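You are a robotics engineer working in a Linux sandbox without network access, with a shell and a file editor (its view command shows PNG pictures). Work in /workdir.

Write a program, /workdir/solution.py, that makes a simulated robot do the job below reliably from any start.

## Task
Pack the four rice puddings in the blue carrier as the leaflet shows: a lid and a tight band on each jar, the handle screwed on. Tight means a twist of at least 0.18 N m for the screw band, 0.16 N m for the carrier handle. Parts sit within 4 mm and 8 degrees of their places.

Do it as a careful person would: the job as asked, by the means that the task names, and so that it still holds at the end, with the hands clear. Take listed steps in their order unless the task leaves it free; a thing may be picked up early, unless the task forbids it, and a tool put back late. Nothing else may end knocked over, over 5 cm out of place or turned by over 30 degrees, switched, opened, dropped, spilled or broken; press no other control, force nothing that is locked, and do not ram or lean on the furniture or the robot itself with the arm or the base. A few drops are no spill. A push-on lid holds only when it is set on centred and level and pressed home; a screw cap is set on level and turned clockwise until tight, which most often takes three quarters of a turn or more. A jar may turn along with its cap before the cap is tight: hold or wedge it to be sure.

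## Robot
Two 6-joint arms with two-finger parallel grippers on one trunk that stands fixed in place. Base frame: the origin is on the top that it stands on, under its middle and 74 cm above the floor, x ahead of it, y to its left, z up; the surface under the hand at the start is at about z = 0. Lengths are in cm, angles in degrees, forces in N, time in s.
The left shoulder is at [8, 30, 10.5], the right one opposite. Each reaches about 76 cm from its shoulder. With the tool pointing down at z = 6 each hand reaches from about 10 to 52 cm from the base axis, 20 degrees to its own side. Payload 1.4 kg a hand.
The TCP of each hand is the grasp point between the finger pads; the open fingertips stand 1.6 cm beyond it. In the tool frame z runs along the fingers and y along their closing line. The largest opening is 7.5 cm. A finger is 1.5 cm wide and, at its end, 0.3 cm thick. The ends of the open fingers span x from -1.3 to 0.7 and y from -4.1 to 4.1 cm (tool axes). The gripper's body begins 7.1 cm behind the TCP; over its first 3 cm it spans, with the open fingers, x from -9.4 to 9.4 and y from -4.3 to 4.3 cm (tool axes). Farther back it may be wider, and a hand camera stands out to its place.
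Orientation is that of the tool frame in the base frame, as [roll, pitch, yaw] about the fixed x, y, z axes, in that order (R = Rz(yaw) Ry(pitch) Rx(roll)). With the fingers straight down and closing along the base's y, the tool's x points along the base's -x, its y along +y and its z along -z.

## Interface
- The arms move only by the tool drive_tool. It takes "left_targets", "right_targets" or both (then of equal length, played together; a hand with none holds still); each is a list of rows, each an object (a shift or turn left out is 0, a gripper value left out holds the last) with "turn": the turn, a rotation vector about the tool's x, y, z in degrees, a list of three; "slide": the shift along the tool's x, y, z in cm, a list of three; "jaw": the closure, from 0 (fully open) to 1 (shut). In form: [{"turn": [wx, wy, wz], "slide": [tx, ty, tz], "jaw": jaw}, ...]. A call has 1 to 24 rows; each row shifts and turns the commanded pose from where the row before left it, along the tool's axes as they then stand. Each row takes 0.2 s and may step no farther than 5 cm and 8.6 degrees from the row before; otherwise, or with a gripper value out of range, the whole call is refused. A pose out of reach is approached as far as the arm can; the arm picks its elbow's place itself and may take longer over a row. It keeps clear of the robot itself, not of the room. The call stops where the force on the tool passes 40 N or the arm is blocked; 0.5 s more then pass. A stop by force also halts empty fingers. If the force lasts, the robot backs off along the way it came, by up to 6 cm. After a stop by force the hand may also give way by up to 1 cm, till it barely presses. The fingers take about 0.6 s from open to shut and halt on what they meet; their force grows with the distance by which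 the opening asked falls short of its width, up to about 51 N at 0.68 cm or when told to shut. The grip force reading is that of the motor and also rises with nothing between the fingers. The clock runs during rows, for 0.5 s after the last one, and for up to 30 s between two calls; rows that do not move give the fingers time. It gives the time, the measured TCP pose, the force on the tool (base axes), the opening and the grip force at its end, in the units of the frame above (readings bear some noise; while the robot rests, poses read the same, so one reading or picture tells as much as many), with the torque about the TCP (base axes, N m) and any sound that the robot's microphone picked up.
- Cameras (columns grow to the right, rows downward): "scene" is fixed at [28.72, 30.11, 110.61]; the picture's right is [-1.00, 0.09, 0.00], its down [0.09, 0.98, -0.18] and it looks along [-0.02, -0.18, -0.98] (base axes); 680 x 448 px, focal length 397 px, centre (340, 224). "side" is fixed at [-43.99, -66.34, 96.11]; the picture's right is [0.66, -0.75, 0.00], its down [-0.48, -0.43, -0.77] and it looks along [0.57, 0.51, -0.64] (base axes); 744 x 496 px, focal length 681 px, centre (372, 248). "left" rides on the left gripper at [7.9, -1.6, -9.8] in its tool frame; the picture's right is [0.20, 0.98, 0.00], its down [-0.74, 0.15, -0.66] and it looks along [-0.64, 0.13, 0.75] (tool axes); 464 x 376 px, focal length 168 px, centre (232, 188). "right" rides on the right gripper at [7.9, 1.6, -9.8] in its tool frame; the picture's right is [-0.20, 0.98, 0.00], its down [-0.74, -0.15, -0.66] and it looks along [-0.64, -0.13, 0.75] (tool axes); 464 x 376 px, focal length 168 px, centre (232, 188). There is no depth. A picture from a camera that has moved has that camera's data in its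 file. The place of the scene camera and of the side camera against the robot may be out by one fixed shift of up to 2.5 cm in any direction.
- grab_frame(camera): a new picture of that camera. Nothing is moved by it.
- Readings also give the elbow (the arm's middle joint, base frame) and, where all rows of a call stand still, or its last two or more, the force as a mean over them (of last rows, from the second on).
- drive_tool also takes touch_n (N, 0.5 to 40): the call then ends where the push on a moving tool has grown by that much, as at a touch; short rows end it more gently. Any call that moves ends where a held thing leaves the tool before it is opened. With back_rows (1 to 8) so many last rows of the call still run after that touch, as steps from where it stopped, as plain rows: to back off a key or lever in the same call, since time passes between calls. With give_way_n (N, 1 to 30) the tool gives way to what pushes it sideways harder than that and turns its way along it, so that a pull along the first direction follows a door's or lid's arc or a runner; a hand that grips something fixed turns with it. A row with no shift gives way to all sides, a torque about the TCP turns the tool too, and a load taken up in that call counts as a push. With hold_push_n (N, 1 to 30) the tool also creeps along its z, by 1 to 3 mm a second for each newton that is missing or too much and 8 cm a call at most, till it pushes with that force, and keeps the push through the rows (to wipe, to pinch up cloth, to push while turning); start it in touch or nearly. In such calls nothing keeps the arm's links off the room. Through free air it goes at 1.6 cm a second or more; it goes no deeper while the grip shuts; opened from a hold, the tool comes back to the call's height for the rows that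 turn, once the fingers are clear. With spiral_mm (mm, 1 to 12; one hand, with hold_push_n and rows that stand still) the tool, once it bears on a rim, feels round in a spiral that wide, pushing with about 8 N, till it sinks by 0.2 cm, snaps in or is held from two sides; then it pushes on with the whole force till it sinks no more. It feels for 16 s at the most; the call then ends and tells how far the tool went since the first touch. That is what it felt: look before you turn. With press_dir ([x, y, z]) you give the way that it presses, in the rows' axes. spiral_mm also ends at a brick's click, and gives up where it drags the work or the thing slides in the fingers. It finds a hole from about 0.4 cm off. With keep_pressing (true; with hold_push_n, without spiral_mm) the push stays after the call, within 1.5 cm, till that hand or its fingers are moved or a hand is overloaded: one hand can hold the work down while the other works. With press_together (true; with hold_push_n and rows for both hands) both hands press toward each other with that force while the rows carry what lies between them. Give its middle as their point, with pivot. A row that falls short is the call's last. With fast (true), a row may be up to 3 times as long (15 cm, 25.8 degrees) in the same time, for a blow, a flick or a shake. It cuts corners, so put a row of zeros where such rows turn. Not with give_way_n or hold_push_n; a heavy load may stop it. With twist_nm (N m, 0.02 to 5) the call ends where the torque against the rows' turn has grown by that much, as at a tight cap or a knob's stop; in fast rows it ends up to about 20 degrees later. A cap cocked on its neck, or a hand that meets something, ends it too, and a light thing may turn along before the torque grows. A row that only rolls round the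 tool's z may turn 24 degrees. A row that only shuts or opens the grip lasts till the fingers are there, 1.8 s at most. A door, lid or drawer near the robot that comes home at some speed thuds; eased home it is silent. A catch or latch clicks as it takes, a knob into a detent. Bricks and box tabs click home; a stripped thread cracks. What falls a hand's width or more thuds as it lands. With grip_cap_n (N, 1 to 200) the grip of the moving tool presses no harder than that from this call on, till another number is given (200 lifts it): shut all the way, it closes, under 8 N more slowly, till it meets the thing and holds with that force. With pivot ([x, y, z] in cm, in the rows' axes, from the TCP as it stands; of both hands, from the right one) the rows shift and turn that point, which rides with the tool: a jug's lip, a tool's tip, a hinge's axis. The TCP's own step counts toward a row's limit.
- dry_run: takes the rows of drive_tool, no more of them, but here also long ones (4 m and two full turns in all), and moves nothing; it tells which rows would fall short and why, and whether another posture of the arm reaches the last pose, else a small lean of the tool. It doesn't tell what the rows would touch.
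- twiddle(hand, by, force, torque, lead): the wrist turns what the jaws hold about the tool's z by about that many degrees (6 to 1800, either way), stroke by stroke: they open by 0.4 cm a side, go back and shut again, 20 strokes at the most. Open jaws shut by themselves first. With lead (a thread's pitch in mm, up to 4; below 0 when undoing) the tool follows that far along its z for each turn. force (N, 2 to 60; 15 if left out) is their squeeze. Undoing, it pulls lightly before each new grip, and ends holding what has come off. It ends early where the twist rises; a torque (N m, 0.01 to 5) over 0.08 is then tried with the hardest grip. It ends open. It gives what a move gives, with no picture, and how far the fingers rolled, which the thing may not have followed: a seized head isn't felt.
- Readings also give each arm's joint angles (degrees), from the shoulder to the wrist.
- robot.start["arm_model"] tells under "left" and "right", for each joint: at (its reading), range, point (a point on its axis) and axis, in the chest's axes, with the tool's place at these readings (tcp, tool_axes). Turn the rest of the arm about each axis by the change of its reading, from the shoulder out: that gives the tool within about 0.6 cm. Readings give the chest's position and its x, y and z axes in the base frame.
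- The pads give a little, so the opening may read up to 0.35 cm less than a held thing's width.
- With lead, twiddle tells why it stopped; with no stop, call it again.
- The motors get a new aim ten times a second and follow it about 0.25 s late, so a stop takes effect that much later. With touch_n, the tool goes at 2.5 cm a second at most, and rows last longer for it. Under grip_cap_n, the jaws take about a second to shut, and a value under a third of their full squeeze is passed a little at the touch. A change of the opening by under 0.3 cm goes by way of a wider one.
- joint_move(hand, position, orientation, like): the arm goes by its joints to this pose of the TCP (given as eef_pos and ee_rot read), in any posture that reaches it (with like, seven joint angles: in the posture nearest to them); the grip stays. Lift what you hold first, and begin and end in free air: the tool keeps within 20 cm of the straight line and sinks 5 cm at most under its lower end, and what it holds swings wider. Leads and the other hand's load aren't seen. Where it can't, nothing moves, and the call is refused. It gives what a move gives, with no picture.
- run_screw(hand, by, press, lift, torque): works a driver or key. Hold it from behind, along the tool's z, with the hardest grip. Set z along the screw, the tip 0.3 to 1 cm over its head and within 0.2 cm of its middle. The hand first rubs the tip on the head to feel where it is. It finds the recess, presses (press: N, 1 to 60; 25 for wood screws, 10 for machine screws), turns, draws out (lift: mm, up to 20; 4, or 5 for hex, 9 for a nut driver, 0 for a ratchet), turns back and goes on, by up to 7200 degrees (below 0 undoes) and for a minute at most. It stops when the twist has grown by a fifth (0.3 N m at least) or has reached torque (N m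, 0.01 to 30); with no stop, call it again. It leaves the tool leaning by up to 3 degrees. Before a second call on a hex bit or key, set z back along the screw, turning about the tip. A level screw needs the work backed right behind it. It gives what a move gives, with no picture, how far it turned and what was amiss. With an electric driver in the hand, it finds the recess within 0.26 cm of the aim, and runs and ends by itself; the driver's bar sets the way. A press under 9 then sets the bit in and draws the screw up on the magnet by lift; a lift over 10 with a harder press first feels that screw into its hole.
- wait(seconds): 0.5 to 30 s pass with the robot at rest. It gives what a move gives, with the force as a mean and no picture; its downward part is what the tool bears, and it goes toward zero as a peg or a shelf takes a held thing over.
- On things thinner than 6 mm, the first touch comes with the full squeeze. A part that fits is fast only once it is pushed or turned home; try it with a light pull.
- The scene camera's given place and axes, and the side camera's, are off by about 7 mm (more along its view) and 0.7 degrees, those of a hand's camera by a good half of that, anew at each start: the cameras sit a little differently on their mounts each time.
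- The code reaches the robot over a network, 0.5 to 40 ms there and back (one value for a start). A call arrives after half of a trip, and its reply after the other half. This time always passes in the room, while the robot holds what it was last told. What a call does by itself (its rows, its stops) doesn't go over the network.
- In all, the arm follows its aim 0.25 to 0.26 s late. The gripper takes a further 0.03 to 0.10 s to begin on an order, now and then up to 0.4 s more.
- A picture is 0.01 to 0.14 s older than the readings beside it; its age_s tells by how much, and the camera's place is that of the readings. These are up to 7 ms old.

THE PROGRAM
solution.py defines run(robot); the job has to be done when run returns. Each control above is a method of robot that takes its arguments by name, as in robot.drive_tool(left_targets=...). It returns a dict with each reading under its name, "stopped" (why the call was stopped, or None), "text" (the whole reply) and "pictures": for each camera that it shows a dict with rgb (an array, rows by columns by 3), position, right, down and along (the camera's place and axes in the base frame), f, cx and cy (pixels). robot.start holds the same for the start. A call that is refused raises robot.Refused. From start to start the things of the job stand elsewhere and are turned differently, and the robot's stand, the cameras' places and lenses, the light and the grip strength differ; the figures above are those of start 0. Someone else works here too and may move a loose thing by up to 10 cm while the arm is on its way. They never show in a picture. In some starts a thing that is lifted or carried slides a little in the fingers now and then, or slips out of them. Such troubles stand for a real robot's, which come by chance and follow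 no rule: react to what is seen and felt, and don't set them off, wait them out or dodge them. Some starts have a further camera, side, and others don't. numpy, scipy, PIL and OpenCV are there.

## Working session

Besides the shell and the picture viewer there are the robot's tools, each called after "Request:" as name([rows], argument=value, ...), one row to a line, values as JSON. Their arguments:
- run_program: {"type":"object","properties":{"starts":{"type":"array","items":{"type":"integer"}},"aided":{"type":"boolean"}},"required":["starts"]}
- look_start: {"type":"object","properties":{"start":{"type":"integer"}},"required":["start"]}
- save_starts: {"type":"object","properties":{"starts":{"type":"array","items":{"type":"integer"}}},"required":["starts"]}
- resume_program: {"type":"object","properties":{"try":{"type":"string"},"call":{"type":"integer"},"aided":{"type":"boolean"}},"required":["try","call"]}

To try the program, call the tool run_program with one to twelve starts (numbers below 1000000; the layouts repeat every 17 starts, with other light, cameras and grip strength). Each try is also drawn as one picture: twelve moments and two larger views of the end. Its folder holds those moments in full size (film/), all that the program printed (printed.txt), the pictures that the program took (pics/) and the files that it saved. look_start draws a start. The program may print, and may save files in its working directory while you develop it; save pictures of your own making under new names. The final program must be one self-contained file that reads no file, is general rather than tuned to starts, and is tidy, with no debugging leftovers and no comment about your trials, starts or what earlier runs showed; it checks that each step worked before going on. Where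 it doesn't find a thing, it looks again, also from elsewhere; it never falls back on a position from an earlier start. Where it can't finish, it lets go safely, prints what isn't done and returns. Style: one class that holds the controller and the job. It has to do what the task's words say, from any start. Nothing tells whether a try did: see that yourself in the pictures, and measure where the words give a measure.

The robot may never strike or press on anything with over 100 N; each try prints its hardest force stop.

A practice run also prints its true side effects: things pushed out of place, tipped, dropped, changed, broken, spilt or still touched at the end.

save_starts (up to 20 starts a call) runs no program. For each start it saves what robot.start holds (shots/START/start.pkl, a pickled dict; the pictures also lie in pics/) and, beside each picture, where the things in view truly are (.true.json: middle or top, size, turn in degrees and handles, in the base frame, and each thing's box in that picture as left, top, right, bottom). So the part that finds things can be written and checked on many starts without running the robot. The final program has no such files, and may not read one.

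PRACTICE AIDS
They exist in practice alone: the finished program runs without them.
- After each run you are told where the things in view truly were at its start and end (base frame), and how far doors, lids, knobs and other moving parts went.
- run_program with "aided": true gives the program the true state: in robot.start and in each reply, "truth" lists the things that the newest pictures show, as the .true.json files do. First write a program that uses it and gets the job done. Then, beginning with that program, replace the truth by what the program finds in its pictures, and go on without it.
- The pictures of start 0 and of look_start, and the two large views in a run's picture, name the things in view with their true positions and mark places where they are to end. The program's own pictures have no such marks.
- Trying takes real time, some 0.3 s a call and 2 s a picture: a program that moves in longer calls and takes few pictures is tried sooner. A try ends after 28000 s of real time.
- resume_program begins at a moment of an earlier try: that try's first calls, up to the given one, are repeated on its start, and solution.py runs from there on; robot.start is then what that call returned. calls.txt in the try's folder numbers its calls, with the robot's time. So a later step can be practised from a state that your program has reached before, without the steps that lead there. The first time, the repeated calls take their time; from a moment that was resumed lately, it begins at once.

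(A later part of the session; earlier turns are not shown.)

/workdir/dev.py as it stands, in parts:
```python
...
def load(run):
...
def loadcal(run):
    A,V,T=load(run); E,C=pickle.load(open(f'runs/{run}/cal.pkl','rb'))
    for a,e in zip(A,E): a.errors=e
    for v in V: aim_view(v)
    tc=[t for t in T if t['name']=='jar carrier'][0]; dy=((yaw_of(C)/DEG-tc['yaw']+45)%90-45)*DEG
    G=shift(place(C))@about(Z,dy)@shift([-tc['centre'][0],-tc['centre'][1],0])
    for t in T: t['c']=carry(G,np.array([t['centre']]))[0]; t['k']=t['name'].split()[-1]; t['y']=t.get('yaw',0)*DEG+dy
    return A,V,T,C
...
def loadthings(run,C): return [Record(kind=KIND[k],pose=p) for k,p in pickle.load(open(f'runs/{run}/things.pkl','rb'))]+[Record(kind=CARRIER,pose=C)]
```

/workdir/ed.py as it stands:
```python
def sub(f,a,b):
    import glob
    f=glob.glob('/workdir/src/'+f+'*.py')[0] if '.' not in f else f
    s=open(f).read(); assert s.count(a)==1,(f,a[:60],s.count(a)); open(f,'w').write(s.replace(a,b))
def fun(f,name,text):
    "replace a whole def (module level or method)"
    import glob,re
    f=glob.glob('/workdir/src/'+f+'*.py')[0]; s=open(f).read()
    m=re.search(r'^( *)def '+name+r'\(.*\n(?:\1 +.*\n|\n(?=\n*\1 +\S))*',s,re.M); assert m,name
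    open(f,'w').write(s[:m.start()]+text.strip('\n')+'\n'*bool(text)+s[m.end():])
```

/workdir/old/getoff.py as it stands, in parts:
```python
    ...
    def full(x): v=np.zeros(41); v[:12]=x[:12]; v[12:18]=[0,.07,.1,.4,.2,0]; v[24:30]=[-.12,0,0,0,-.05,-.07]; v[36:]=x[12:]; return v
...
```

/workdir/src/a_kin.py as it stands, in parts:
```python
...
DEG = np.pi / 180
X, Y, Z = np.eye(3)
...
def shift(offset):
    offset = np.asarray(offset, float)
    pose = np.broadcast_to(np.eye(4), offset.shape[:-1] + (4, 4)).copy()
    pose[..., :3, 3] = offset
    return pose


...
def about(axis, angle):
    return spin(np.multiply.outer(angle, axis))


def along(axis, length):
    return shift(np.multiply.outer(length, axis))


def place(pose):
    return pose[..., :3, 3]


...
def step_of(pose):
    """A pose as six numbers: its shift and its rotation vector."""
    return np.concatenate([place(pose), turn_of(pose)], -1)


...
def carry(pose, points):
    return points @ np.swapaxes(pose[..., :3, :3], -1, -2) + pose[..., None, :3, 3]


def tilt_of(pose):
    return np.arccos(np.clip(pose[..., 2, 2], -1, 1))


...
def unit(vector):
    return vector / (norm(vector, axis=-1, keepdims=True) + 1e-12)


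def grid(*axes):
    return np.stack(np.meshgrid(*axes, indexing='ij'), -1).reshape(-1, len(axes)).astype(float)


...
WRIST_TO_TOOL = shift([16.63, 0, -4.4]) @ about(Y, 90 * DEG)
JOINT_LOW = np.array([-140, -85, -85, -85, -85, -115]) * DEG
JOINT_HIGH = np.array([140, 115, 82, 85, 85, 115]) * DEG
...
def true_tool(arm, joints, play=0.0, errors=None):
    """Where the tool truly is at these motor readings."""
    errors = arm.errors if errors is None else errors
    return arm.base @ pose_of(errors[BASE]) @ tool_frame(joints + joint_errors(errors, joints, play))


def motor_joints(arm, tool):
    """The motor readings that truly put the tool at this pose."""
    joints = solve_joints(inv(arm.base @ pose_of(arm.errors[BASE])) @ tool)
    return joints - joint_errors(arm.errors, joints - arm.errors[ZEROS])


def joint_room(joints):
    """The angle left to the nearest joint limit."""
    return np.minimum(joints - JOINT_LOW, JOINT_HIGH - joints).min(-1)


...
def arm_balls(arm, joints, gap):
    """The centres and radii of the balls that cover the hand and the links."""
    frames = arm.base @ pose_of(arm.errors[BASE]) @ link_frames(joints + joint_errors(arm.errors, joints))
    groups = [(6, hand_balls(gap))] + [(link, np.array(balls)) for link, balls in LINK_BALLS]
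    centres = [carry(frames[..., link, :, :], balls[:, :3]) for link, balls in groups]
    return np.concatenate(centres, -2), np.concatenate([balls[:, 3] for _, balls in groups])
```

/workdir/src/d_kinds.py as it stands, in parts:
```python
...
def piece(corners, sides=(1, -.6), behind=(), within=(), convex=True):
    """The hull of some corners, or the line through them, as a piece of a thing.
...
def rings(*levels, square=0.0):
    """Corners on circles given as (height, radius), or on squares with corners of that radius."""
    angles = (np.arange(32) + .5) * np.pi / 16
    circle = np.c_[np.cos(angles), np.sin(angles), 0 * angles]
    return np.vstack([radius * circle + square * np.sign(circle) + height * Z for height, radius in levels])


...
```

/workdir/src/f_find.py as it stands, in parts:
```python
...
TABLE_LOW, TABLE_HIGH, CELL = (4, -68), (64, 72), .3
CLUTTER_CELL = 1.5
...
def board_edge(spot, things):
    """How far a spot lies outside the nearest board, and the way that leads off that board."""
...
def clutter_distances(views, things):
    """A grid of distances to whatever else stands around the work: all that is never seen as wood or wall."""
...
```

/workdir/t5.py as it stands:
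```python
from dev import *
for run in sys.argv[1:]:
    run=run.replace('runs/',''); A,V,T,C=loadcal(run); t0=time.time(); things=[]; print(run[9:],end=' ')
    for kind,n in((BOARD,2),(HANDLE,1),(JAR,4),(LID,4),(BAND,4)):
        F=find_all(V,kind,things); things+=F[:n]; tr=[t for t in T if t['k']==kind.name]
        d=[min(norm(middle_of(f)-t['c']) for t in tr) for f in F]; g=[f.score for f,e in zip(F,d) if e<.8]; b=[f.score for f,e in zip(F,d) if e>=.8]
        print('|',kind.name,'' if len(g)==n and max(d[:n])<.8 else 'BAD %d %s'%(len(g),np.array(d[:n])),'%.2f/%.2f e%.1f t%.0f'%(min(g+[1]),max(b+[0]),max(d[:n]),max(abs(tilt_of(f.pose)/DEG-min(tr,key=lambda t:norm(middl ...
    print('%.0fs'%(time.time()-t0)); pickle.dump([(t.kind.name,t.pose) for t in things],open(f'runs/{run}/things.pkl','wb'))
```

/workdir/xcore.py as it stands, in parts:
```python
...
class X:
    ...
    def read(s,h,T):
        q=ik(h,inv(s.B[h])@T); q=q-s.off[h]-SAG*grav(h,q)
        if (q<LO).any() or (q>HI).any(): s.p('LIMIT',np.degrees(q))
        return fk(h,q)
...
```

```bash
cd /workdir
python - <<'EOF'
from ed import *
sub('a_','[-140, -85, -85, -85, -85, -115]','[-140, -85, -66, -85, -85, -115]')
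s=open('src/d_kinds.py').read()
s=s[:s.index('DECK = ')]+'''def grip(height, lean, width, cost=0.0, pad=(.25, 0, 1.6)):
    """A way to hold a thing: this point of the pads lies on its axis, and the tool leans from that axis."""
    return Record(pose=along(Z, height) @ about(Y, (180 - lean) * DEG) @ shift(np.negative(pad)),
                  lean=lean, width=width, cost=cost + min(((lean - 20) / 20) ** 2, 2))


# Each kind has: tone and faint (its colour, and the contrast of its edges), pieces (its shape for
# the eye), solids (half length, half width, corner radius, bottom, top: its shape for the hand),
# grips and yaws (how it can be held), opening and squeeze (the jaws' gap and force), rise (the way
# out for the fingers), seats (its places on the carrier) and entry (the height at which it meets one).
DECK = 2.7
POCKETS = grid((-4.6, 4.6), (-4.6, 4.6), (1,))
ANY_YAW = np.arange(0, 360, 15) * DEG
CARRIER = Record(
    name='carrier', tone=blue_tone, faint=.06, height=DECK,
    pieces=[piece(grid((-9.46, 9.46), (-9.46, 9.46), (0, DECK)), (1, -1)),
            piece(grid((-9.46, 9.46), (-9.46, 9.46), (DECK,)), (1, 1), within=[0]),
            *[piece(pocket + grid((-2.7, 2.7), (-2.7, 2.7), (DECK - 1,)), (1, 1)) for pocket in POCKETS]],
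    solids=[(9.5, 9.5, 0, 0, DECK), (0, 0, .5, 0, 4)])
BOARD = Record(
    name='board', tone=board_tone, faint=.04, height=1.0, count=2,
    pieces=[piece(grid((-14, 14), (-13, 13), (1,)), (.7, -.3))],
    solids=[(14, 13, 0, -1, .8)])
JAR = Record(
    name='jar', tone=cream_tone, faint=.04, height=6.6, count=4,
    pieces=[piece(np.vstack([rings((0, .95), (.2, 1.15), (5, 1.15), square=1.45), rings((5.4, 2.2))]),
                  (.7, -.3), behind=[1]),
            piece(rings((5.4, 2.2), (6.6, 2.2)), (0, 0)),
            piece(rings((5.4, 1.9)), (0, 0), within=[1])],
    solids=[(1.45, 1.45, 1.15, 0, 5.2), (0, 0, 2.2, 5, 6.6)],
    grips=[grip(2.7, lean, 5.2) for lean in (-20, -10, 0, 10, 20, 28, 36, 45, 55)], yaws=np.arange(4) * 90 * DEG,
    opening=7.4, squeeze=45, rise=5.5, seats=POCKETS, entry=1.7, pitch=0)
LID = Record(
    name='lid', tone=mint_tone, faint=.05, height=2.2, count=4,
    pieces=[piece(rings((.8, 2.25), (1, 2.25)), (.8, -.8), behind=[1]),
            piece(rings((1, .65), (2.2, .65)), (.8, 0))],
    solids=[(0, 0, 2.25, 0, 1), (0, 0, .65, 0, 2.2)],
    grips=[grip(1.25 + abs(lean) / 130, lean, 1.3) for lean in (0, 10, 18, 26, 34)], yaws=ANY_YAW,
    opening=3.4, squeeze=20, rise=3.5, seats=POCKETS + 6 * Z, entry=.6, pitch=0)
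BAND = Record(
    name='band', tone=grey_tone, faint=.08, height=1.6, count=4,
    pieces=[piece(rings((0, 2.65), (1.6, 2.65)), (.3, -.2)),
            piece(rings((1.6, 2.65)), (.7, 0), within=[0]),
            piece(rings((1.6, 1.6)), (0, .7))],
    solids=[(0, 0, 2.65, 0, 1.6)],
    grips=[grip(.35 + abs(lean) / 130, lean, 5.25) for lean in (0, 10, 18, 26, 34)], yaws=ANY_YAW,
    opening=7.0, squeeze=30, rise=4.0, seats=POCKETS + 5.7 * Z, entry=1.3, pitch=.33)
HANDLE = Record(
    name='handle', tone=brown_tone, faint=.08, height=12.2, count=1,
    pieces=[piece(rings((0, 1.4), (1.6, 1.4), (2, 1)), (.7, -.4), behind=[1, 2]),
            piece(rings((2, 1), (8.7, 1)), (.7, -.4), behind=[0, 2]),
            piece(rings((8.7, 1), (10.2, 1.8), (11.5, 1.8), (12.2, 1)), (.7, -.4), behind=[1])],
    solids=[(0, 0, 1.4, 0, 2), (0, 0, 1, 0, 10), (0, 0, 1.8, 9.4, 12.2)],
    grips=[grip(10.85, lean, 3.6, pad=(-.2, 0, .5)) for lean in (5, 15, 24, 32, 40, 48)]
    + [grip(height, lean, 2.0, 1, (-.2, 0, .75)) for height in (6.6, 7.7) for lean in (58, 65, 72, 80, 105)],
    yaws=ANY_YAW, opening=5.6, squeeze=40, rise=4.0, seats=DECK * Z[None], entry=1.3, pitch=.15)
PARTS = JAR, LID, BAND, HANDLE
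'''
open('src/d_kinds.py','w').write(s)
EOF
cat > src/g_plan.py <<'EOF'


# ------------------------------------------------------------------------------------- planning

def room_around(arm, things, clutter):
    """What an arm has to keep clear of."""
    solids = [(np.eye(4), (200, 200, 0, -50, -.2)), (np.eye(4), (0, 0, 6, 0, 70))]
    solids += [(thing.pose, solid) for thing in things for solid in thing.kind.solids]
    solids += [(thing.pose @ along(Y, peg), (0, 0, .4, 0, 2)) for thing in things if thing.kind is BOARD for peg in (-9, 9)]
    solids += [(shift(centre), (0, 0, radius + 2, -radius - 2, radius + 2))
               for centre, radius in zip(*arm_balls(arm.other, arm.other.parked, 4)) if not .2 < radius < 1.7]
    solids += [(each.base, (0, 0, 4.5, -11, 5)) for each in (arm.other, arm)]
    poses, sizes = (np.array(column, np.float32) for column in zip(*solids))
    return Record(poses=poses, sizes=sizes, clutter=clutter)


def distances(room, points):
    """How far each point lies from the nearest solid."""
    flat = points.reshape(-1, 3).astype(np.float32)
    nearest = np.full(len(flat), 12, np.float32)
    for pose, (length, width, radius, bottom, top) in zip(room.poses, room.sizes):
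        x, y, z = ((flat - place(pose)) @ pose[:3, :3]).T
        x, y = abs(x) - length, abs(y) - width
        side = np.sqrt(x.clip(0) ** 2 + y.clip(0) ** 2) + np.maximum(x, y).clip(None, 0) - radius
        level = np.maximum(bottom - z, z - top)
        gap = np.sqrt(side.clip(0) ** 2 + level.clip(0) ** 2) + np.maximum(side, level).clip(None, 0)
        nearest = np.minimum(nearest, gap)
    return nearest.reshape(points.shape[:-1])


def clutter_at(room, points):
    cells = (points - np.r_[TABLE_LOW, 0]) / CLUTTER_CELL - .5
    return map_coordinates(room.clutter, np.moveaxis(cells, -1, 0), order=1, mode='nearest')


def crowding(room, arm, joints, gap, margin, load=None):
    """For a list of postures: the narrowest gap, and a cost for all that is nearer than the margin."""
    centres, radii = arm_balls(arm, joints, gap)
    upper_arm, centres, radii = centres[:, -3:], centres[:, :-3], radii[:-3]
    radii = radii + .7 * (radii > 1)
    own = norm(centres[:, :-6, None] - upper_arm[:, None], axis=-1).min(2) - radii[:-6] - 4
    if load is not None:
        centres, radii = np.hstack([centres, carry(true_tool(arm, joints), load)]), np.r_[radii, 0 * load[:, 0]]
    gaps = np.hstack([distances(room, centres) - radii, own])
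    worst = np.sort(gaps, axis=1)[:, :12]
    soft = ((1 + radii - clutter_at(room, centres)).max(1).clip(0) / 2) ** 2
    return worst[:, 0], ((1 - worst / margin).clip(0) ** 2).sum(1) + soft


def way_out(pose):
    """The direction in which the fingers come to a thing and leave it."""
    return pose[:3, 2] if tilt_of(pose) < 45 * DEG else Z


def tool_costs(room, arm, tools, gap, lift):
    """How awkward each tool pose is, along with the way up from it; infinite if it can't be done."""
    costs = np.zeros(tools.shape[:-2])
    for offset in (0 * lift, lift):
        joints = motor_joints(arm, shift(offset) @ tools)
        spare = joint_room(joints) / DEG
        costs += np.where(spare > 1, (1 - spare / 10).clip(0) ** 2, np.inf)
        costs += .15 * joints[..., 5] ** 2 + (joints[..., 2] / DEG / 25 + 1.4).clip(None, 0) ** 2
        able = np.isfinite(costs)
        if able.any():
            narrowest, cost = crowding(room, arm, joints[able], gap, 1.0)
            costs[able] += np.where(narrowest > .2, cost, np.inf)
    return costs


def grip_choices(room, arm, kind, pose, gap):
    """For each of a kind's grips, its cost and its best tool pose at a thing that lies so."""
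    tools = pose @ about(Z, kind.yaws) @ np.array([each.pose for each in kind.grips])[:, None]
    costs = tool_costs(room, arm, tools, gap, 3 * way_out(pose))
    for failed in arm.failures:
        costs += 4 * np.exp(-norm(step_of(inv(failed) @ tools) / [3, 3, 3, .5, .5, .5], axis=-1) ** 2)
    return costs.min(1), tools[np.arange(len(tools)), costs.argmin(1)]


def raised(arm, tool, offset):
    """The joints for a shifted tool, leaning outward as far as the wrist needs; None if out of reach."""
    sideways = unit(np.cross(place(tool) - place(arm.base), Z))
    leans = np.r_[0:50:2, -2:-30:-2] * DEG
    joints = motor_joints(arm, shift(place(tool) + offset) @ about(sideways, leans) @ shift(-place(tool)) @ tool)
    return next(iter(joints[joint_room(joints) > .5 * DEG]), None)


def find_path(room, arm, goal, gap, load=None, upright=None):
    """Waypoints in joint space: up, across and down. A load's upright axis is kept near the vertical."""
    first, last = true_tool(arm, arm.joints), true_tool(arm, goal)
    low = min(first[2, 3], last[2, 3])
    best = Record(cost=np.inf, path=None, narrowest=0.0)
    for bulge in (0, -7, 7, -14, 14):
        for height in low + np.arange(0, 22, 3):
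            ends = [raised(arm, tool, (height - tool[2, 3]) * Z) if height > tool[2, 3] + .5 else joints
                    for tool, joints in ((first, arm.joints), (last, goal))]
            if any(end is None for end in ends):
                continue
            middle = true_tool(arm, (ends[0] + ends[1]) / 2)
            middle = raised(arm, middle, bulge * unit((place(middle) - place(arm.base)) * [1, 1, 0]))
            path = [joints for joints in (arm.joints, ends[0], middle, ends[1], goal) if joints is not None]
            dense = np.vstack([np.linspace(a, b, 2 + int(abs(a - b).max() / (3 * DEG)))[1:] for a, b in zip(path, path[1:])])
            narrowest, costs = crowding(room, arm, dense, gap, 2.5, load)
            if upright is not None:
                costs += ((np.arccos(true_tool(arm, dense)[:, 2, :3] @ upright * .9999) / DEG - 10).clip(0) / 12) ** 2
            cost = costs.sum() + 100 * (.5 - narrowest).clip(0).sum() + .4 * (height - low) + .3 * abs(bulge)
            if cost < best.cost:
                best = Record(cost=cost, path=path[1:], narrowest=narrowest.min() - min(narrowest[[0, -1]].min(), 1))
        if best.path and best.narrowest > -.1 and bulge >= 7:
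            break
    return best.path if best.narrowest > -.7 else None


def longest_stroke(room, arm, axis, holding, gap):
    """The yaws, falling, over which a hand can turn clockwise round an upright axis in this grip."""
    yaws = np.arange(360, 0, -5) * DEG
    joints = motor_joints(arm, axis @ about(Z, yaws) @ holding)
    able = (joint_room(joints) > 2 * DEG) & (abs(joints[:, 5]) < 100 * DEG)
    if able.any():
        able[able] = crowding(room, arm, joints[able], gap, 1.0)[0] > .5
    order = np.roll(np.arange(len(yaws)), -able.argmin())
    runs = [run[able[run]] for run in np.split(order, np.flatnonzero(~able[order]))]
    return np.unwrap(yaws[max(runs, key=len)])[:37]


def free_spots(room, things):
    """Level, empty places on the table or a board, where a thing can be set down to grip it anew."""
    spots = []
    for spot in grid(np.arange(16, 47, 3), np.arange(-36, 37, 3)):
        outside = board_edge(spot, things)[0]
        spot = spot + (outside < 0) * Z
        around = spot + grid((-3, 0, 3), (-3, 0, 3), (1.5,))
        if abs(outside) > 4.5 and distances(room, around).min() > 1.6 and clutter_at(room, around).min() > 4:
            if all(norm(spot - other) > 5.5 for other in spots):
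                spots.append(spot)
    return spots


def choose_move(arms, things, clutter, movers, targets):
    """The best move of one of the movers to one of the targets, or to a spot from where it can go on."""
    kind = movers[0].kind
    extra = np.array([each.cost for each in kind.grips])

    def choices(arm, pose, mover=None):
        others = [thing for thing in things if thing is not mover and (
            thing.seat is None or norm(place(thing.pose)[:2] - place(pose)[:2]) > 2)]
        return grip_choices(room_around(arm, others, clutter), arm, kind, pose, kind.opening)

    def cheapest(picks, places):
        moves = [Record(cost=cost, arm=arm, thing=thing, grip=each, tool=tool, seat=seat, target=pose)
                 for arm, thing, (pick_costs, tools) in picks for hand, seat, pose, place_costs in places if hand is arm
                 for cost, each, tool in zip(pick_costs + place_costs + extra, kind.grips, tools)]
        return min(moves, key=lambda move: move.cost)

    picks = [(arm, thing, choices(arm, thing.pose, thing)) for arm in arms for thing in movers]
    places = [(arm, seat, pose, choices(arm, pose)[0] + .12 * (50 - norm(place(pose) - place(arm.base))))
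              for arm in arms for seat, pose in targets.items()]
    move = cheapest(picks, places)
    if move.cost > 14:
        turns = list(about(Z, np.array([0, 45] if kind is JAR else [0]) * DEG))
        for spot in free_spots(room_around(arms[0], things, clutter), things):
            for pose in shift(spot) @ turns:
                there = [(arm, None, choices(arm, pose)) for arm in arms]
                onward = cheapest(there, places[:len(arms) * len(targets)]).cost
                if onward < 12:
                    places += [(arm, None, pose, costs + onward + 3) for arm, _, (costs, _) in there]
        move = cheapest(picks, places)
    return move if np.isfinite(move.cost) else None
EOF
cat > t6.py <<'EOF'
from dev import *
PARKED=np.array([32,-35,15,65,0,0])*DEG
for run in sys.argv[1:]:
    run=run.replace('runs/',''); A,V,T,C=loadcal(run); th=loadthings(run,C); cl=clutter_distances(V,th); t0=time.time(); print(run[9:],end=' ')
    for t in th: t.seat=None
    for a,b,s in((A[0],A[1],1),(A[1],A[0],-1)): a.other=b; a.parked=a.joints=PARKED*[s,1,1,1,s,s]; a.failures=[]
    for kind in PARTS:
        print('|',end='')
        for it in range(9):
            tg={i:C@shift(s) for i,s in enumerate(kind.seats) if not any(t.kind is kind and t.seat==i for t in th)}
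            if not tg: break
            m=choose_move(A,th,cl,[t for t in th if t.kind is kind and t.seat is None],tg)
            if m is None: print('NONE',end=' '); break
            a=m.arm; a.other.joints=a.other.parked; g=raised(a,m.tool,kind.rise*way_out(m.thing.pose)); p=find_path(room_around(a,th,cl),a,g,kind.opening); a.joints=g
            room=room_around(a,[t for t in th if t is not m.thing],cl); r2=room_around(a,[t for t in th if t is not m.thing and (t.seat is None or norm(place(t.pose)[:2]-place(m.target)[:2])>2)],cl); tool=grip_choices(r2,a,kind,m.target,kind.opening)[1][[e is m.grip for e in kind.grips].index(True)]
            g=raised(a,tool,(kind.entry+2)*Z); H=inv(m.grip.pose); p2=find_path(room,a,g,m.grip.width,carry(H,np.vstack([p.corners[::4] for p in kind.pieces])),H[:3,2] if kind is JAR else None); a.joints=raised(a,tool,kind.rise*Z)
            print('%s%d:%.0f%s%s%s'%(a.name[0],m.grip.lean,m.cost,'R'*(m.seat is None),'!'*(p is None),'?'*(p2 is None))+('s%d'%(5*len(longest_stroke(r2,a,m.target,m.grip.pose,kind.opening))) if kind.pitch else ''),end=' ')
            m.thing.pose,m.thing.seat=m.target,m.seat
    print('%.0fs'%(time.time()-t0))
c,r=arm_balls(A[0],PARKED,7.5); print((c-r[:,None]).min(0),(c+r[:,None]).max(0),place(true_tool(A[0],PARKED)))
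EOF
(python t6.py runs/009_start{0,1,2,3,4,5} > /tmp/o1 & python t6.py runs/009_start{6,7,8,9,10,11} >/tmp/o2; wait; cat /tmp/o1 /tmp/o2)
```

```text
0 |l20:2 l20:2 l20:3 l20:3 |r34:-0 r26:0 r26:0 r26:1 |r34:0s115 r26:1s155 r18:1s165 r26:2s185 |r72:6s55 5s
1 |l20:1 r45:1 l28:2 l10:3 |r26:0 r26:0 r34:0 r18:1 |r34:0s85 r26:0s130 r26:1s140 r26:1s180 |r32:0s120 5s
2 |r36:0 l20:1 l20:1 l20:2 |r34:0 r26:0 r26:0 l18:1 |r34:0s95 r26:0s120 r26:1s165 l26:1s185 |r40:1s110 5s
3 |r28:0 l20:0 l20:1 l20:2 |r26:0 r18:0 r18:1 r18:1 |r26:0s130 r18:1s170 r18:1s185 r18:2s185 |r65:4s155 5s
4 |r36:0 l20:1 l10:2 l20:3 |r26:0 r34:0 l18:1 6 |l28:-0 l20:0 r20:0 l20:1 |l34:0 r18:0 l34:1 r34:2 |r26:1s160 r18:1s185 r26:2s185 r26:2s185 |r24:1s160 5s
7 |l20:1 l20:2 l20:2 l20:4 |r34:0 l34:2 l34:3 Traceback (most recent call last):
  File "/workdir/t6.py", line 12, in <module>
    m=choose_move(A,th,cl,[t for t in th if t.kind is kind and t.seat is None],tg)
  File "/workdir/src/g_plan.py", line 160, in choose_move
    for spot in free_spots(room_around(arms[0], things, clutter), things):
                ~~~~~~~~~~^^^^^^^^^^^^^^^^^^^^^^^^^^^^^^^^^^^^^^^^^^^^^^^
  File "/workdir/src/g_plan.py", line 129, in free_spots
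    outside = board_edge(spot, things)[0]
              ~~~~~~~~~~^^^^^^^^^^^^^^
  File "/workdir/src/f_find.py", line 54, in board_edge
    local = place(inv(board.pose) @ shift(spot))[:2]
                                    ~~~~~^^^^^^
  File "/workdir/src/a_kin.py", line 24, in shift
    pose[..., :3, 3] = offset
    ~~~~^^^^^^^^^^^^
ValueError: could not broadcast input array from shape (2,) into shape (3,)
Traceback (most recent call last):
  File "/workdir/t6.py", line 12, in <module>
    m=choose_move(A,th,cl,[t for t in th if t.kind is kind and t.seat is None],tg)
  File "/workdir/src/g_plan.py", line 160, in choose_move
    for spot in free_spots(room_around(arms[0], things, clutter), things):
                ~~~~~~~~~~^^^^^^^^^^^^^^^^^^^^^^^^^^^^^^^^^^^^^^^^^^^^^^^
  File "/workdir/src/g_plan.py", line 129, in free_spots
    outside = board_edge(spot, things)[0]
              ~~~~~~~~~~^^^^^^^^^^^^^^
  File "/workdir/src/f_find.py", line 54, in board_edge
    local = place(inv(board.pose) @ shift(spot))[:2]
                                    ~~~~~^^^^^^
  File "/workdir/src/a_kin.py", line 24, in shift
    pose[..., :3, 3] = offset
    ~~~~^^^^^^^^^^^^
ValueError: could not broadcast input array from shape (2,) into shape (3,)
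```

```bash
cd /workdir && ls -la . src && cat src/a_kin.py src/b_view.py
```

```text
.:
total 140
drwxr-xr-x  9 agent agent  4096 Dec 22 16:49 .
drwxr-xr-x 22 root  root   4096 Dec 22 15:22 ..
-rw-r--r--  1 agent agent  4584 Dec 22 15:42 calfit.py
-rw-r--r--  1 agent agent  2455 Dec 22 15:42 calmodel.py
-rw-r--r--  1 agent agent  2821 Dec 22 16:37 dev.py
-rw-r--r--  1 agent agent   533 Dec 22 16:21 ed.py
-rw-r--r--  1 agent agent  4892 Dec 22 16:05 exp5.py
-rw-r--r--  1 agent agent   982 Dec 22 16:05 fake.py
-rw-r--r--  1 agent agent  1966 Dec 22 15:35 kin.py
-rw-r--r--  1 agent agent   153 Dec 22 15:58 lg.sh
-rw-r--r--  1 agent agent   509 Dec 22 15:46 off11.py
-rw-r--r--  1 agent agent   506 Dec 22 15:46 off3.py
drwxr-xr-x  2 agent agent  4096 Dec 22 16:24 old
drwxr-xr-x  2 agent agent  4096 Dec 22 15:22 pics
drwxr-xr-x 23 agent agent  4096 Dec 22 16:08 runs
drwxr-xr-x 19 agent agent  4096 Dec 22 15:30 shots
-rw-r--r--  1 agent agent 14062 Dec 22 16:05 solution.py
drwxr-xr-x  2 agent agent  4096 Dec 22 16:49 src
drwxr-xr-x  3 agent agent  4096 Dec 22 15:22 start0
-rw-r--r--  1 agent agent  1349 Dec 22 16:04 t1.py
-rw-r--r--  1 agent agent   703 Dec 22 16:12 t2.py
-rw-r--r--  1 agent agent   696 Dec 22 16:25 t3.py
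-rw-r--r--  1 agent agent   938 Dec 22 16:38 t4.py
-rw-r--r--  1 agent agent   849 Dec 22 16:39 t5.py
-rw-r--r--  1 agent agent  1861 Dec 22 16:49 t6.py
-rw-r--r--  1 agent agent   257 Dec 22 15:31 truth.py
drwxr-xr-x  2 agent agent  4096 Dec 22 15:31 v
-rw-r--r--  1 agent agent  3574 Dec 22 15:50 xcore.py

src:
total 64
drwxr-xr-x 2 agent agent 4096 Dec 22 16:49 .
drwxr-xr-x 9 agent agent 4096 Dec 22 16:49 ..
-rw-r--r-- 1 agent agent 7582 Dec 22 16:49 a_kin.py
-rw-r--r-- 1 agent agent 2352 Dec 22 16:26 b_view.py
-rw-r--r-- 1 agent agent 5946 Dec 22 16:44 c_fit.py
-rw-r--r-- 1 agent agent 5308 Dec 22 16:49 d_kinds.py
-rw-r--r-- 1 agent agent 4536 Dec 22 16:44 e_cal.py
-rw-r--r-- 1 agent agent 8067 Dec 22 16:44 f_find.py
-rw-r--r-- 1 agent agent 9168 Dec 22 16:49 g_plan.py
"""Packs four rice puddings into the carrier: jars, then lids, then screw bands, then the handle.

The hand cameras survey the table, and the carrier's edges serve as the pattern by which each arm
is calibrated. Every part is then measured before it is gripped, in the fingers, and once it is set.
Lengths are in cm, poses are 4 x 4 matrices, and most helpers take whole stacks of them.
"""
from types import SimpleNamespace as Record

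import cv2
import numpy as np
from numpy.linalg import inv, norm
from scipy.ndimage import binary_opening, distance_transform_edt, map_coordinates
from scipy.spatial.transform import Rotation

DEG = np.pi / 180
X, Y, Z = np.eye(3)


# ---------------------------------------------------------------------------------------- poses

def shift(offset):
    offset = np.asarray(offset, float)
    pose = np.broadcast_to(np.eye(4), offset.shape[:-1] + (4, 4)).copy()
    pose[..., :3, 3] = offset
    return pose


def spin(vector):
    """The pose that turns by a rotation vector."""
    vector = np.array(vector, float)
    pose = shift(0 * vector)
    if vector.size:
        pose[..., :3, :3] = Rotation.from_rotvec(vector.reshape(-1, 3)).as_matrix().reshape(vector.shape + (3,))
    return pose


def about(axis, angle):
    return spin(np.multiply.outer(angle, axis))


def along(axis, length):
    return shift(np.multiply.outer(length, axis))


def place(pose):
    return pose[..., :3, 3]


def turn_of(pose):
    return Rotation.from_matrix(pose[..., :3, :3].reshape(-1, 3, 3)).as_rotvec().reshape(pose.shape[:-2] + (3,))


def step_of(pose):
    """A pose as six numbers: its shift and its rotation vector."""
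    return np.concatenate([place(pose), turn_of(pose)], -1)


def pose_of(step):
    return shift(step[..., :3]) @ spin(step[..., 3:])


def carry(pose, points):
    return points @ np.swapaxes(pose[..., :3, :3], -1, -2) + pose[..., None, :3, 3]


def tilt_of(pose):
    return np.arccos(np.clip(pose[..., 2, 2], -1, 1))


def yaw_of(pose):
    return np.arctan2(pose[..., 1, 0], pose[..., 0, 0])


def unit(vector):
    return vector / (norm(vector, axis=-1, keepdims=True) + 1e-12)


def grid(*axes):
    return np.stack(np.meshgrid(*axes, indexing='ij'), -1).reshape(-1, len(axes)).astype(float)


def pointing(axis):
    """The shortest turn that takes z to the given axis."""
    axis = unit(np.asarray(axis, float))
    return spin(unit(np.cross(Z, axis) + 1e-9 * X) * np.arccos(np.clip(axis[..., 2:], -1, 1)))


# ----------------------------------------------------------------------------------------- arms

JOINT_AXES = np.array([Z, Y, Y, Y, Z, X])
JOINT_PLACES = np.array([[0, 0, 0], [2, 0, 0], [0, 0, 26.4], [24.5, 0, 6], [7.4, 0, 0], [0, 0, 0]])
WRIST_TO_TOOL = shift([16.63, 0, -4.4]) @ about(Y, 90 * DEG)
JOINT_LOW = np.array([-140, -85, -66, -85, -85, -115]) * DEG
JOINT_HIGH = np.array([140, 115, 82, 85, 85, 115]) * DEG
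LINK_MASSES = np.array([0, 1.2, 0.9, 0.45, 0.4, 0.6])
LINK_CENTRES = np.array([[0, 0, 0], [0, 0, 13], [12, 0, 5], [4, 0, 2], [3, 0, 0], [8, 0, 0]])

# An arm's errors: its base, its joints' zeros, its camera's mount, sag per N m, and play.
BASE, ZEROS, MOUNT, SAG, PLAY = range(5)
ERROR_UNITS = np.array([[1] * 3 + [DEG] * 3, [DEG] * 6, [1] * 3 + [DEG] * 3, [DEG] * 6, [DEG] * 6])
USUAL_ERRORS = ERROR_UNITS * [[0] * 6, [0] * 6, [0] * 6, [0, .07, .1, .4, .2, 0], [-.12, 0, 0, 0, -.05, -.07]]
ERROR_SPREAD = ERROR_UNITS * [[1, 1, .4, .5, .5, .01], [.6, .6, .6, 3, 2, 3], [.25, .25, .45, .3, .3, .3],
                              [.001, .03, .04, .15, .1, .001], [.04, .02, .02, .02, .04, .04]]


def link_frames(joints):
    """The frames of the six links and of the tool, seen from the arm's base."""
    links = shift(JOINT_PLACES) @ spin(joints[..., None] * JOINT_AXES)
    frames = [links[..., 0, :, :]]
    for i in range(1, 6):
        frames.append(frames[-1] @ links[..., i, :, :])
    return np.stack(frames + [frames[-1] @ WRIST_TO_TOOL], -3)


def tool_frame(joints):
    return link_frames(joints)[..., 6, :, :]


def solve_joints(tool):
    """Inverse of tool_frame. A pose out of reach gives an elbow beyond its limit."""
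    wrist = tool @ inv(WRIST_TO_TOOL)
    x, y, z = np.moveaxis(place(wrist), -1, 0)
    swing = np.arctan2(y, x)
    local = about(Z, -swing) @ wrist
    pitch = np.arctan2(-local[..., 2, 0], local[..., 0, 0])
    out, up = np.hypot(x, y) - 2 - 7.4 * np.cos(pitch), z + 7.4 * np.sin(pitch)
    upper, fore = 26.4, np.hypot(24.5, 6)
    bend = np.arccos(np.clip((out ** 2 + up ** 2 - upper ** 2 - fore ** 2) / (2 * upper * fore), -1, 1))
    shoulder = np.arctan2(out, up) - np.arctan2(fore * np.sin(bend), upper + fore * np.cos(bend))
    elbow = bend - np.arctan2(24.5, 6)
    return np.stack([swing, shoulder, elbow, pitch - shoulder - elbow, np.arcsin(np.clip(local[..., 1, 0], -1, 1)),
                     np.arctan2(-local[..., 1, 2], local[..., 1, 1])], -1)


def joint_errors(errors, joints, play=0.0):
    """How far the true joints lie from the motors' readings."""
    frames = link_frames(joints)[..., :6, :, :]
    centres = carry(frames, LINK_CENTRES[:, None])[..., 0, :]
    outer = np.triu(np.ones((6, 6))) * LINK_MASSES
    moments = outer @ centres - outer.sum(1)[:, None] * place(frames)
    axes = (frames[..., :3, :3] @ JOINT_AXES[..., None])[..., 0]
    torques = (np.cross(moments, -0.0981 * Z) * axes).sum(-1)
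    return errors[ZEROS] + errors[SAG] * torques + errors[PLAY] * play


def true_tool(arm, joints, play=0.0, errors=None):
    """Where the tool truly is at these motor readings."""
    errors = arm.errors if errors is None else errors
    return arm.base @ pose_of(errors[BASE]) @ tool_frame(joints + joint_errors(errors, joints, play))


def motor_joints(arm, tool):
    """The motor readings that truly put the tool at this pose."""
    joints = solve_joints(inv(arm.base @ pose_of(arm.errors[BASE])) @ tool)
    return joints - joint_errors(arm.errors, joints - arm.errors[ZEROS])


def joint_room(joints):
    """The angle left to the nearest joint limit."""
    return np.minimum(joints - JOINT_LOW, JOINT_HIGH - joints).min(-1)


# Balls (x, y, z, radius) that cover the arm. A finger's y is counted from its pad.
FINGER_BALLS = np.array([(x, r, z, r) for z, r, xs in [
    (1.42, .18, (-.62, 0, .52)), (.7, .25, (-1.3, -.4, .45)), (-.2, .35, (-2, -.8, .35)),
    (-1.5, .55, (-2.8, -1.3, .15)), (-3, .85, (-3.8, -2, -.15)), (-5.2, 1.75, (-7.2, -4.1, -1))] for x in xs])
PALM_BALLS = np.array([(x, y, -7.9, 1.4) for x in (-8, -5.3, -2.7, 0) for y in (-3, 0, 3)]
                      + [(-4.4, 0, z, 3.2) for z in (-11, -15, -19)]
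                      + [(2, 0, -12, 1.6), (5, 0, -12, 1.6), (8.5, -1.7, -10.5, 2.2), (8.5, 1.7, -10.5, 2.2)])
LINK_BALLS = [(4, [(0, 0, 5.5, 3.2), (0, 0, 8, 3.4)]), (3, [(0, 0, 0, 4), (3, 0, 5, 4)]),
              (2, [(0, 0, 0, 5), (6, 0, 6, 4), (12, 0, 6, 3.5), (18, 0, 6, 3.5)]),
              (1, [(0, 0, 7, 4), (0, 0, 13, 4), (0, 0, 19, 4)])]


def hand_balls(gap):
    finger = FINGER_BALLS + [0, gap / 2, 0, 0]
    return np.vstack([finger, finger * [1, -1, 1, 1], PALM_BALLS])


def arm_balls(arm, joints, gap):
    """The centres and radii of the balls that cover the hand and the links."""
    frames = arm.base @ pose_of(arm.errors[BASE]) @ link_frames(joints + joint_errors(arm.errors, joints))
    groups = [(6, hand_balls(gap))] + [(link, np.array(balls)) for link, balls in LINK_BALLS]
    centres = [carry(frames[..., link, :, :], balls[:, :3]) for link, balls in groups]
    return np.concatenate(centres, -2), np.concatenate([balls[:, 3] for _, balls in groups])


# ---------------------------------------------------------------------------------------- views

FINGER_CORNERS = np.array([(.7, 0, 1.6), (-.8, 0, 1.6), (.7, .3, 1.6), (-.8, .3, 1.6), (-9, 0, -5.2), (-9, 0, -7),
                           (.7, 0, -7), (.7, 2.7, -5), (.7, 2.7, -7)])
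PALM_CORNERS = np.vstack([grid((-9, 1), (-4.4, 4.4), (-6.8, -9.5)), grid((-4.4,), (-3, 3), (-15,))])


def project(view, points):
    """The pixels of points given in the table's frame."""
    local = (points - place(view.eye)) @ view.eye[:3, :3]
    return view.focal * local[..., :2] / np.maximum(local[..., 2:], 0.2) + view.centre


def sample(image, pixels, mode=cv2.INTER_LINEAR):
    """An image's values at a two-dimensional array of pixels."""
    return cv2.remap(image, pixels.astype(np.float32), None, mode).astype(np.float32)


def fill_hull(mask, pixels, value, grow=0):
    hull = cv2.convexHull(np.clip(pixels, -3000, 3000).round().astype(np.int32))
    cv2.fillConvexPoly(mask, hull, value)
    cv2.polylines(mask, [hull], True, value, 2 * grow + 1)


def open_pixels(view):
    """A mask of what the camera's own hand doesn't hide."""
    mask = np.zeros(view.image.shape[:2], np.uint8)
    mask[3:-3, 3:-3] = 1
    finger = FINGER_CORNERS + view.gap / 2 * Y
    for corners in (finger, finger * [1, -1, 1], PALM_CORNERS):
        fill_hull(mask, project(view, carry(view.tool, corners)), 0, grow=3)
    return mask


def sees(view, points, mask=None):
    mask = view.open if mask is None else mask
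    column, row = np.moveaxis(project(view, points).round().astype(int), -1, 0)
    return mask[row.clip(0, mask.shape[0] - 1), column.clip(0, mask.shape[1] - 1)] > 0


def tint(colours, white=(0, 0)):
    """Red and blue against green, as logarithms: both are zero for white, whatever the brightness."""
    red, green, blue = np.moveaxis(np.log(colours + np.float32(6)), -1, 0)
    return red - green - white[0], blue - green - white[1]


def white_of(views):
    """A camera's colour cast. All else in the room is warmer than white, but for a few small things."""
    colours = np.vstack([view.image[view.open > 0][::20] for view in views])
    red, blue = tint(colours[(colours.min(1) > 90) & (colours.max(1) < 245)])
    coolest = np.argsort(red - blue)[len(red) // 20:len(red) // 7]
    return np.median([red[coolest], blue[coolest]], axis=1)
```

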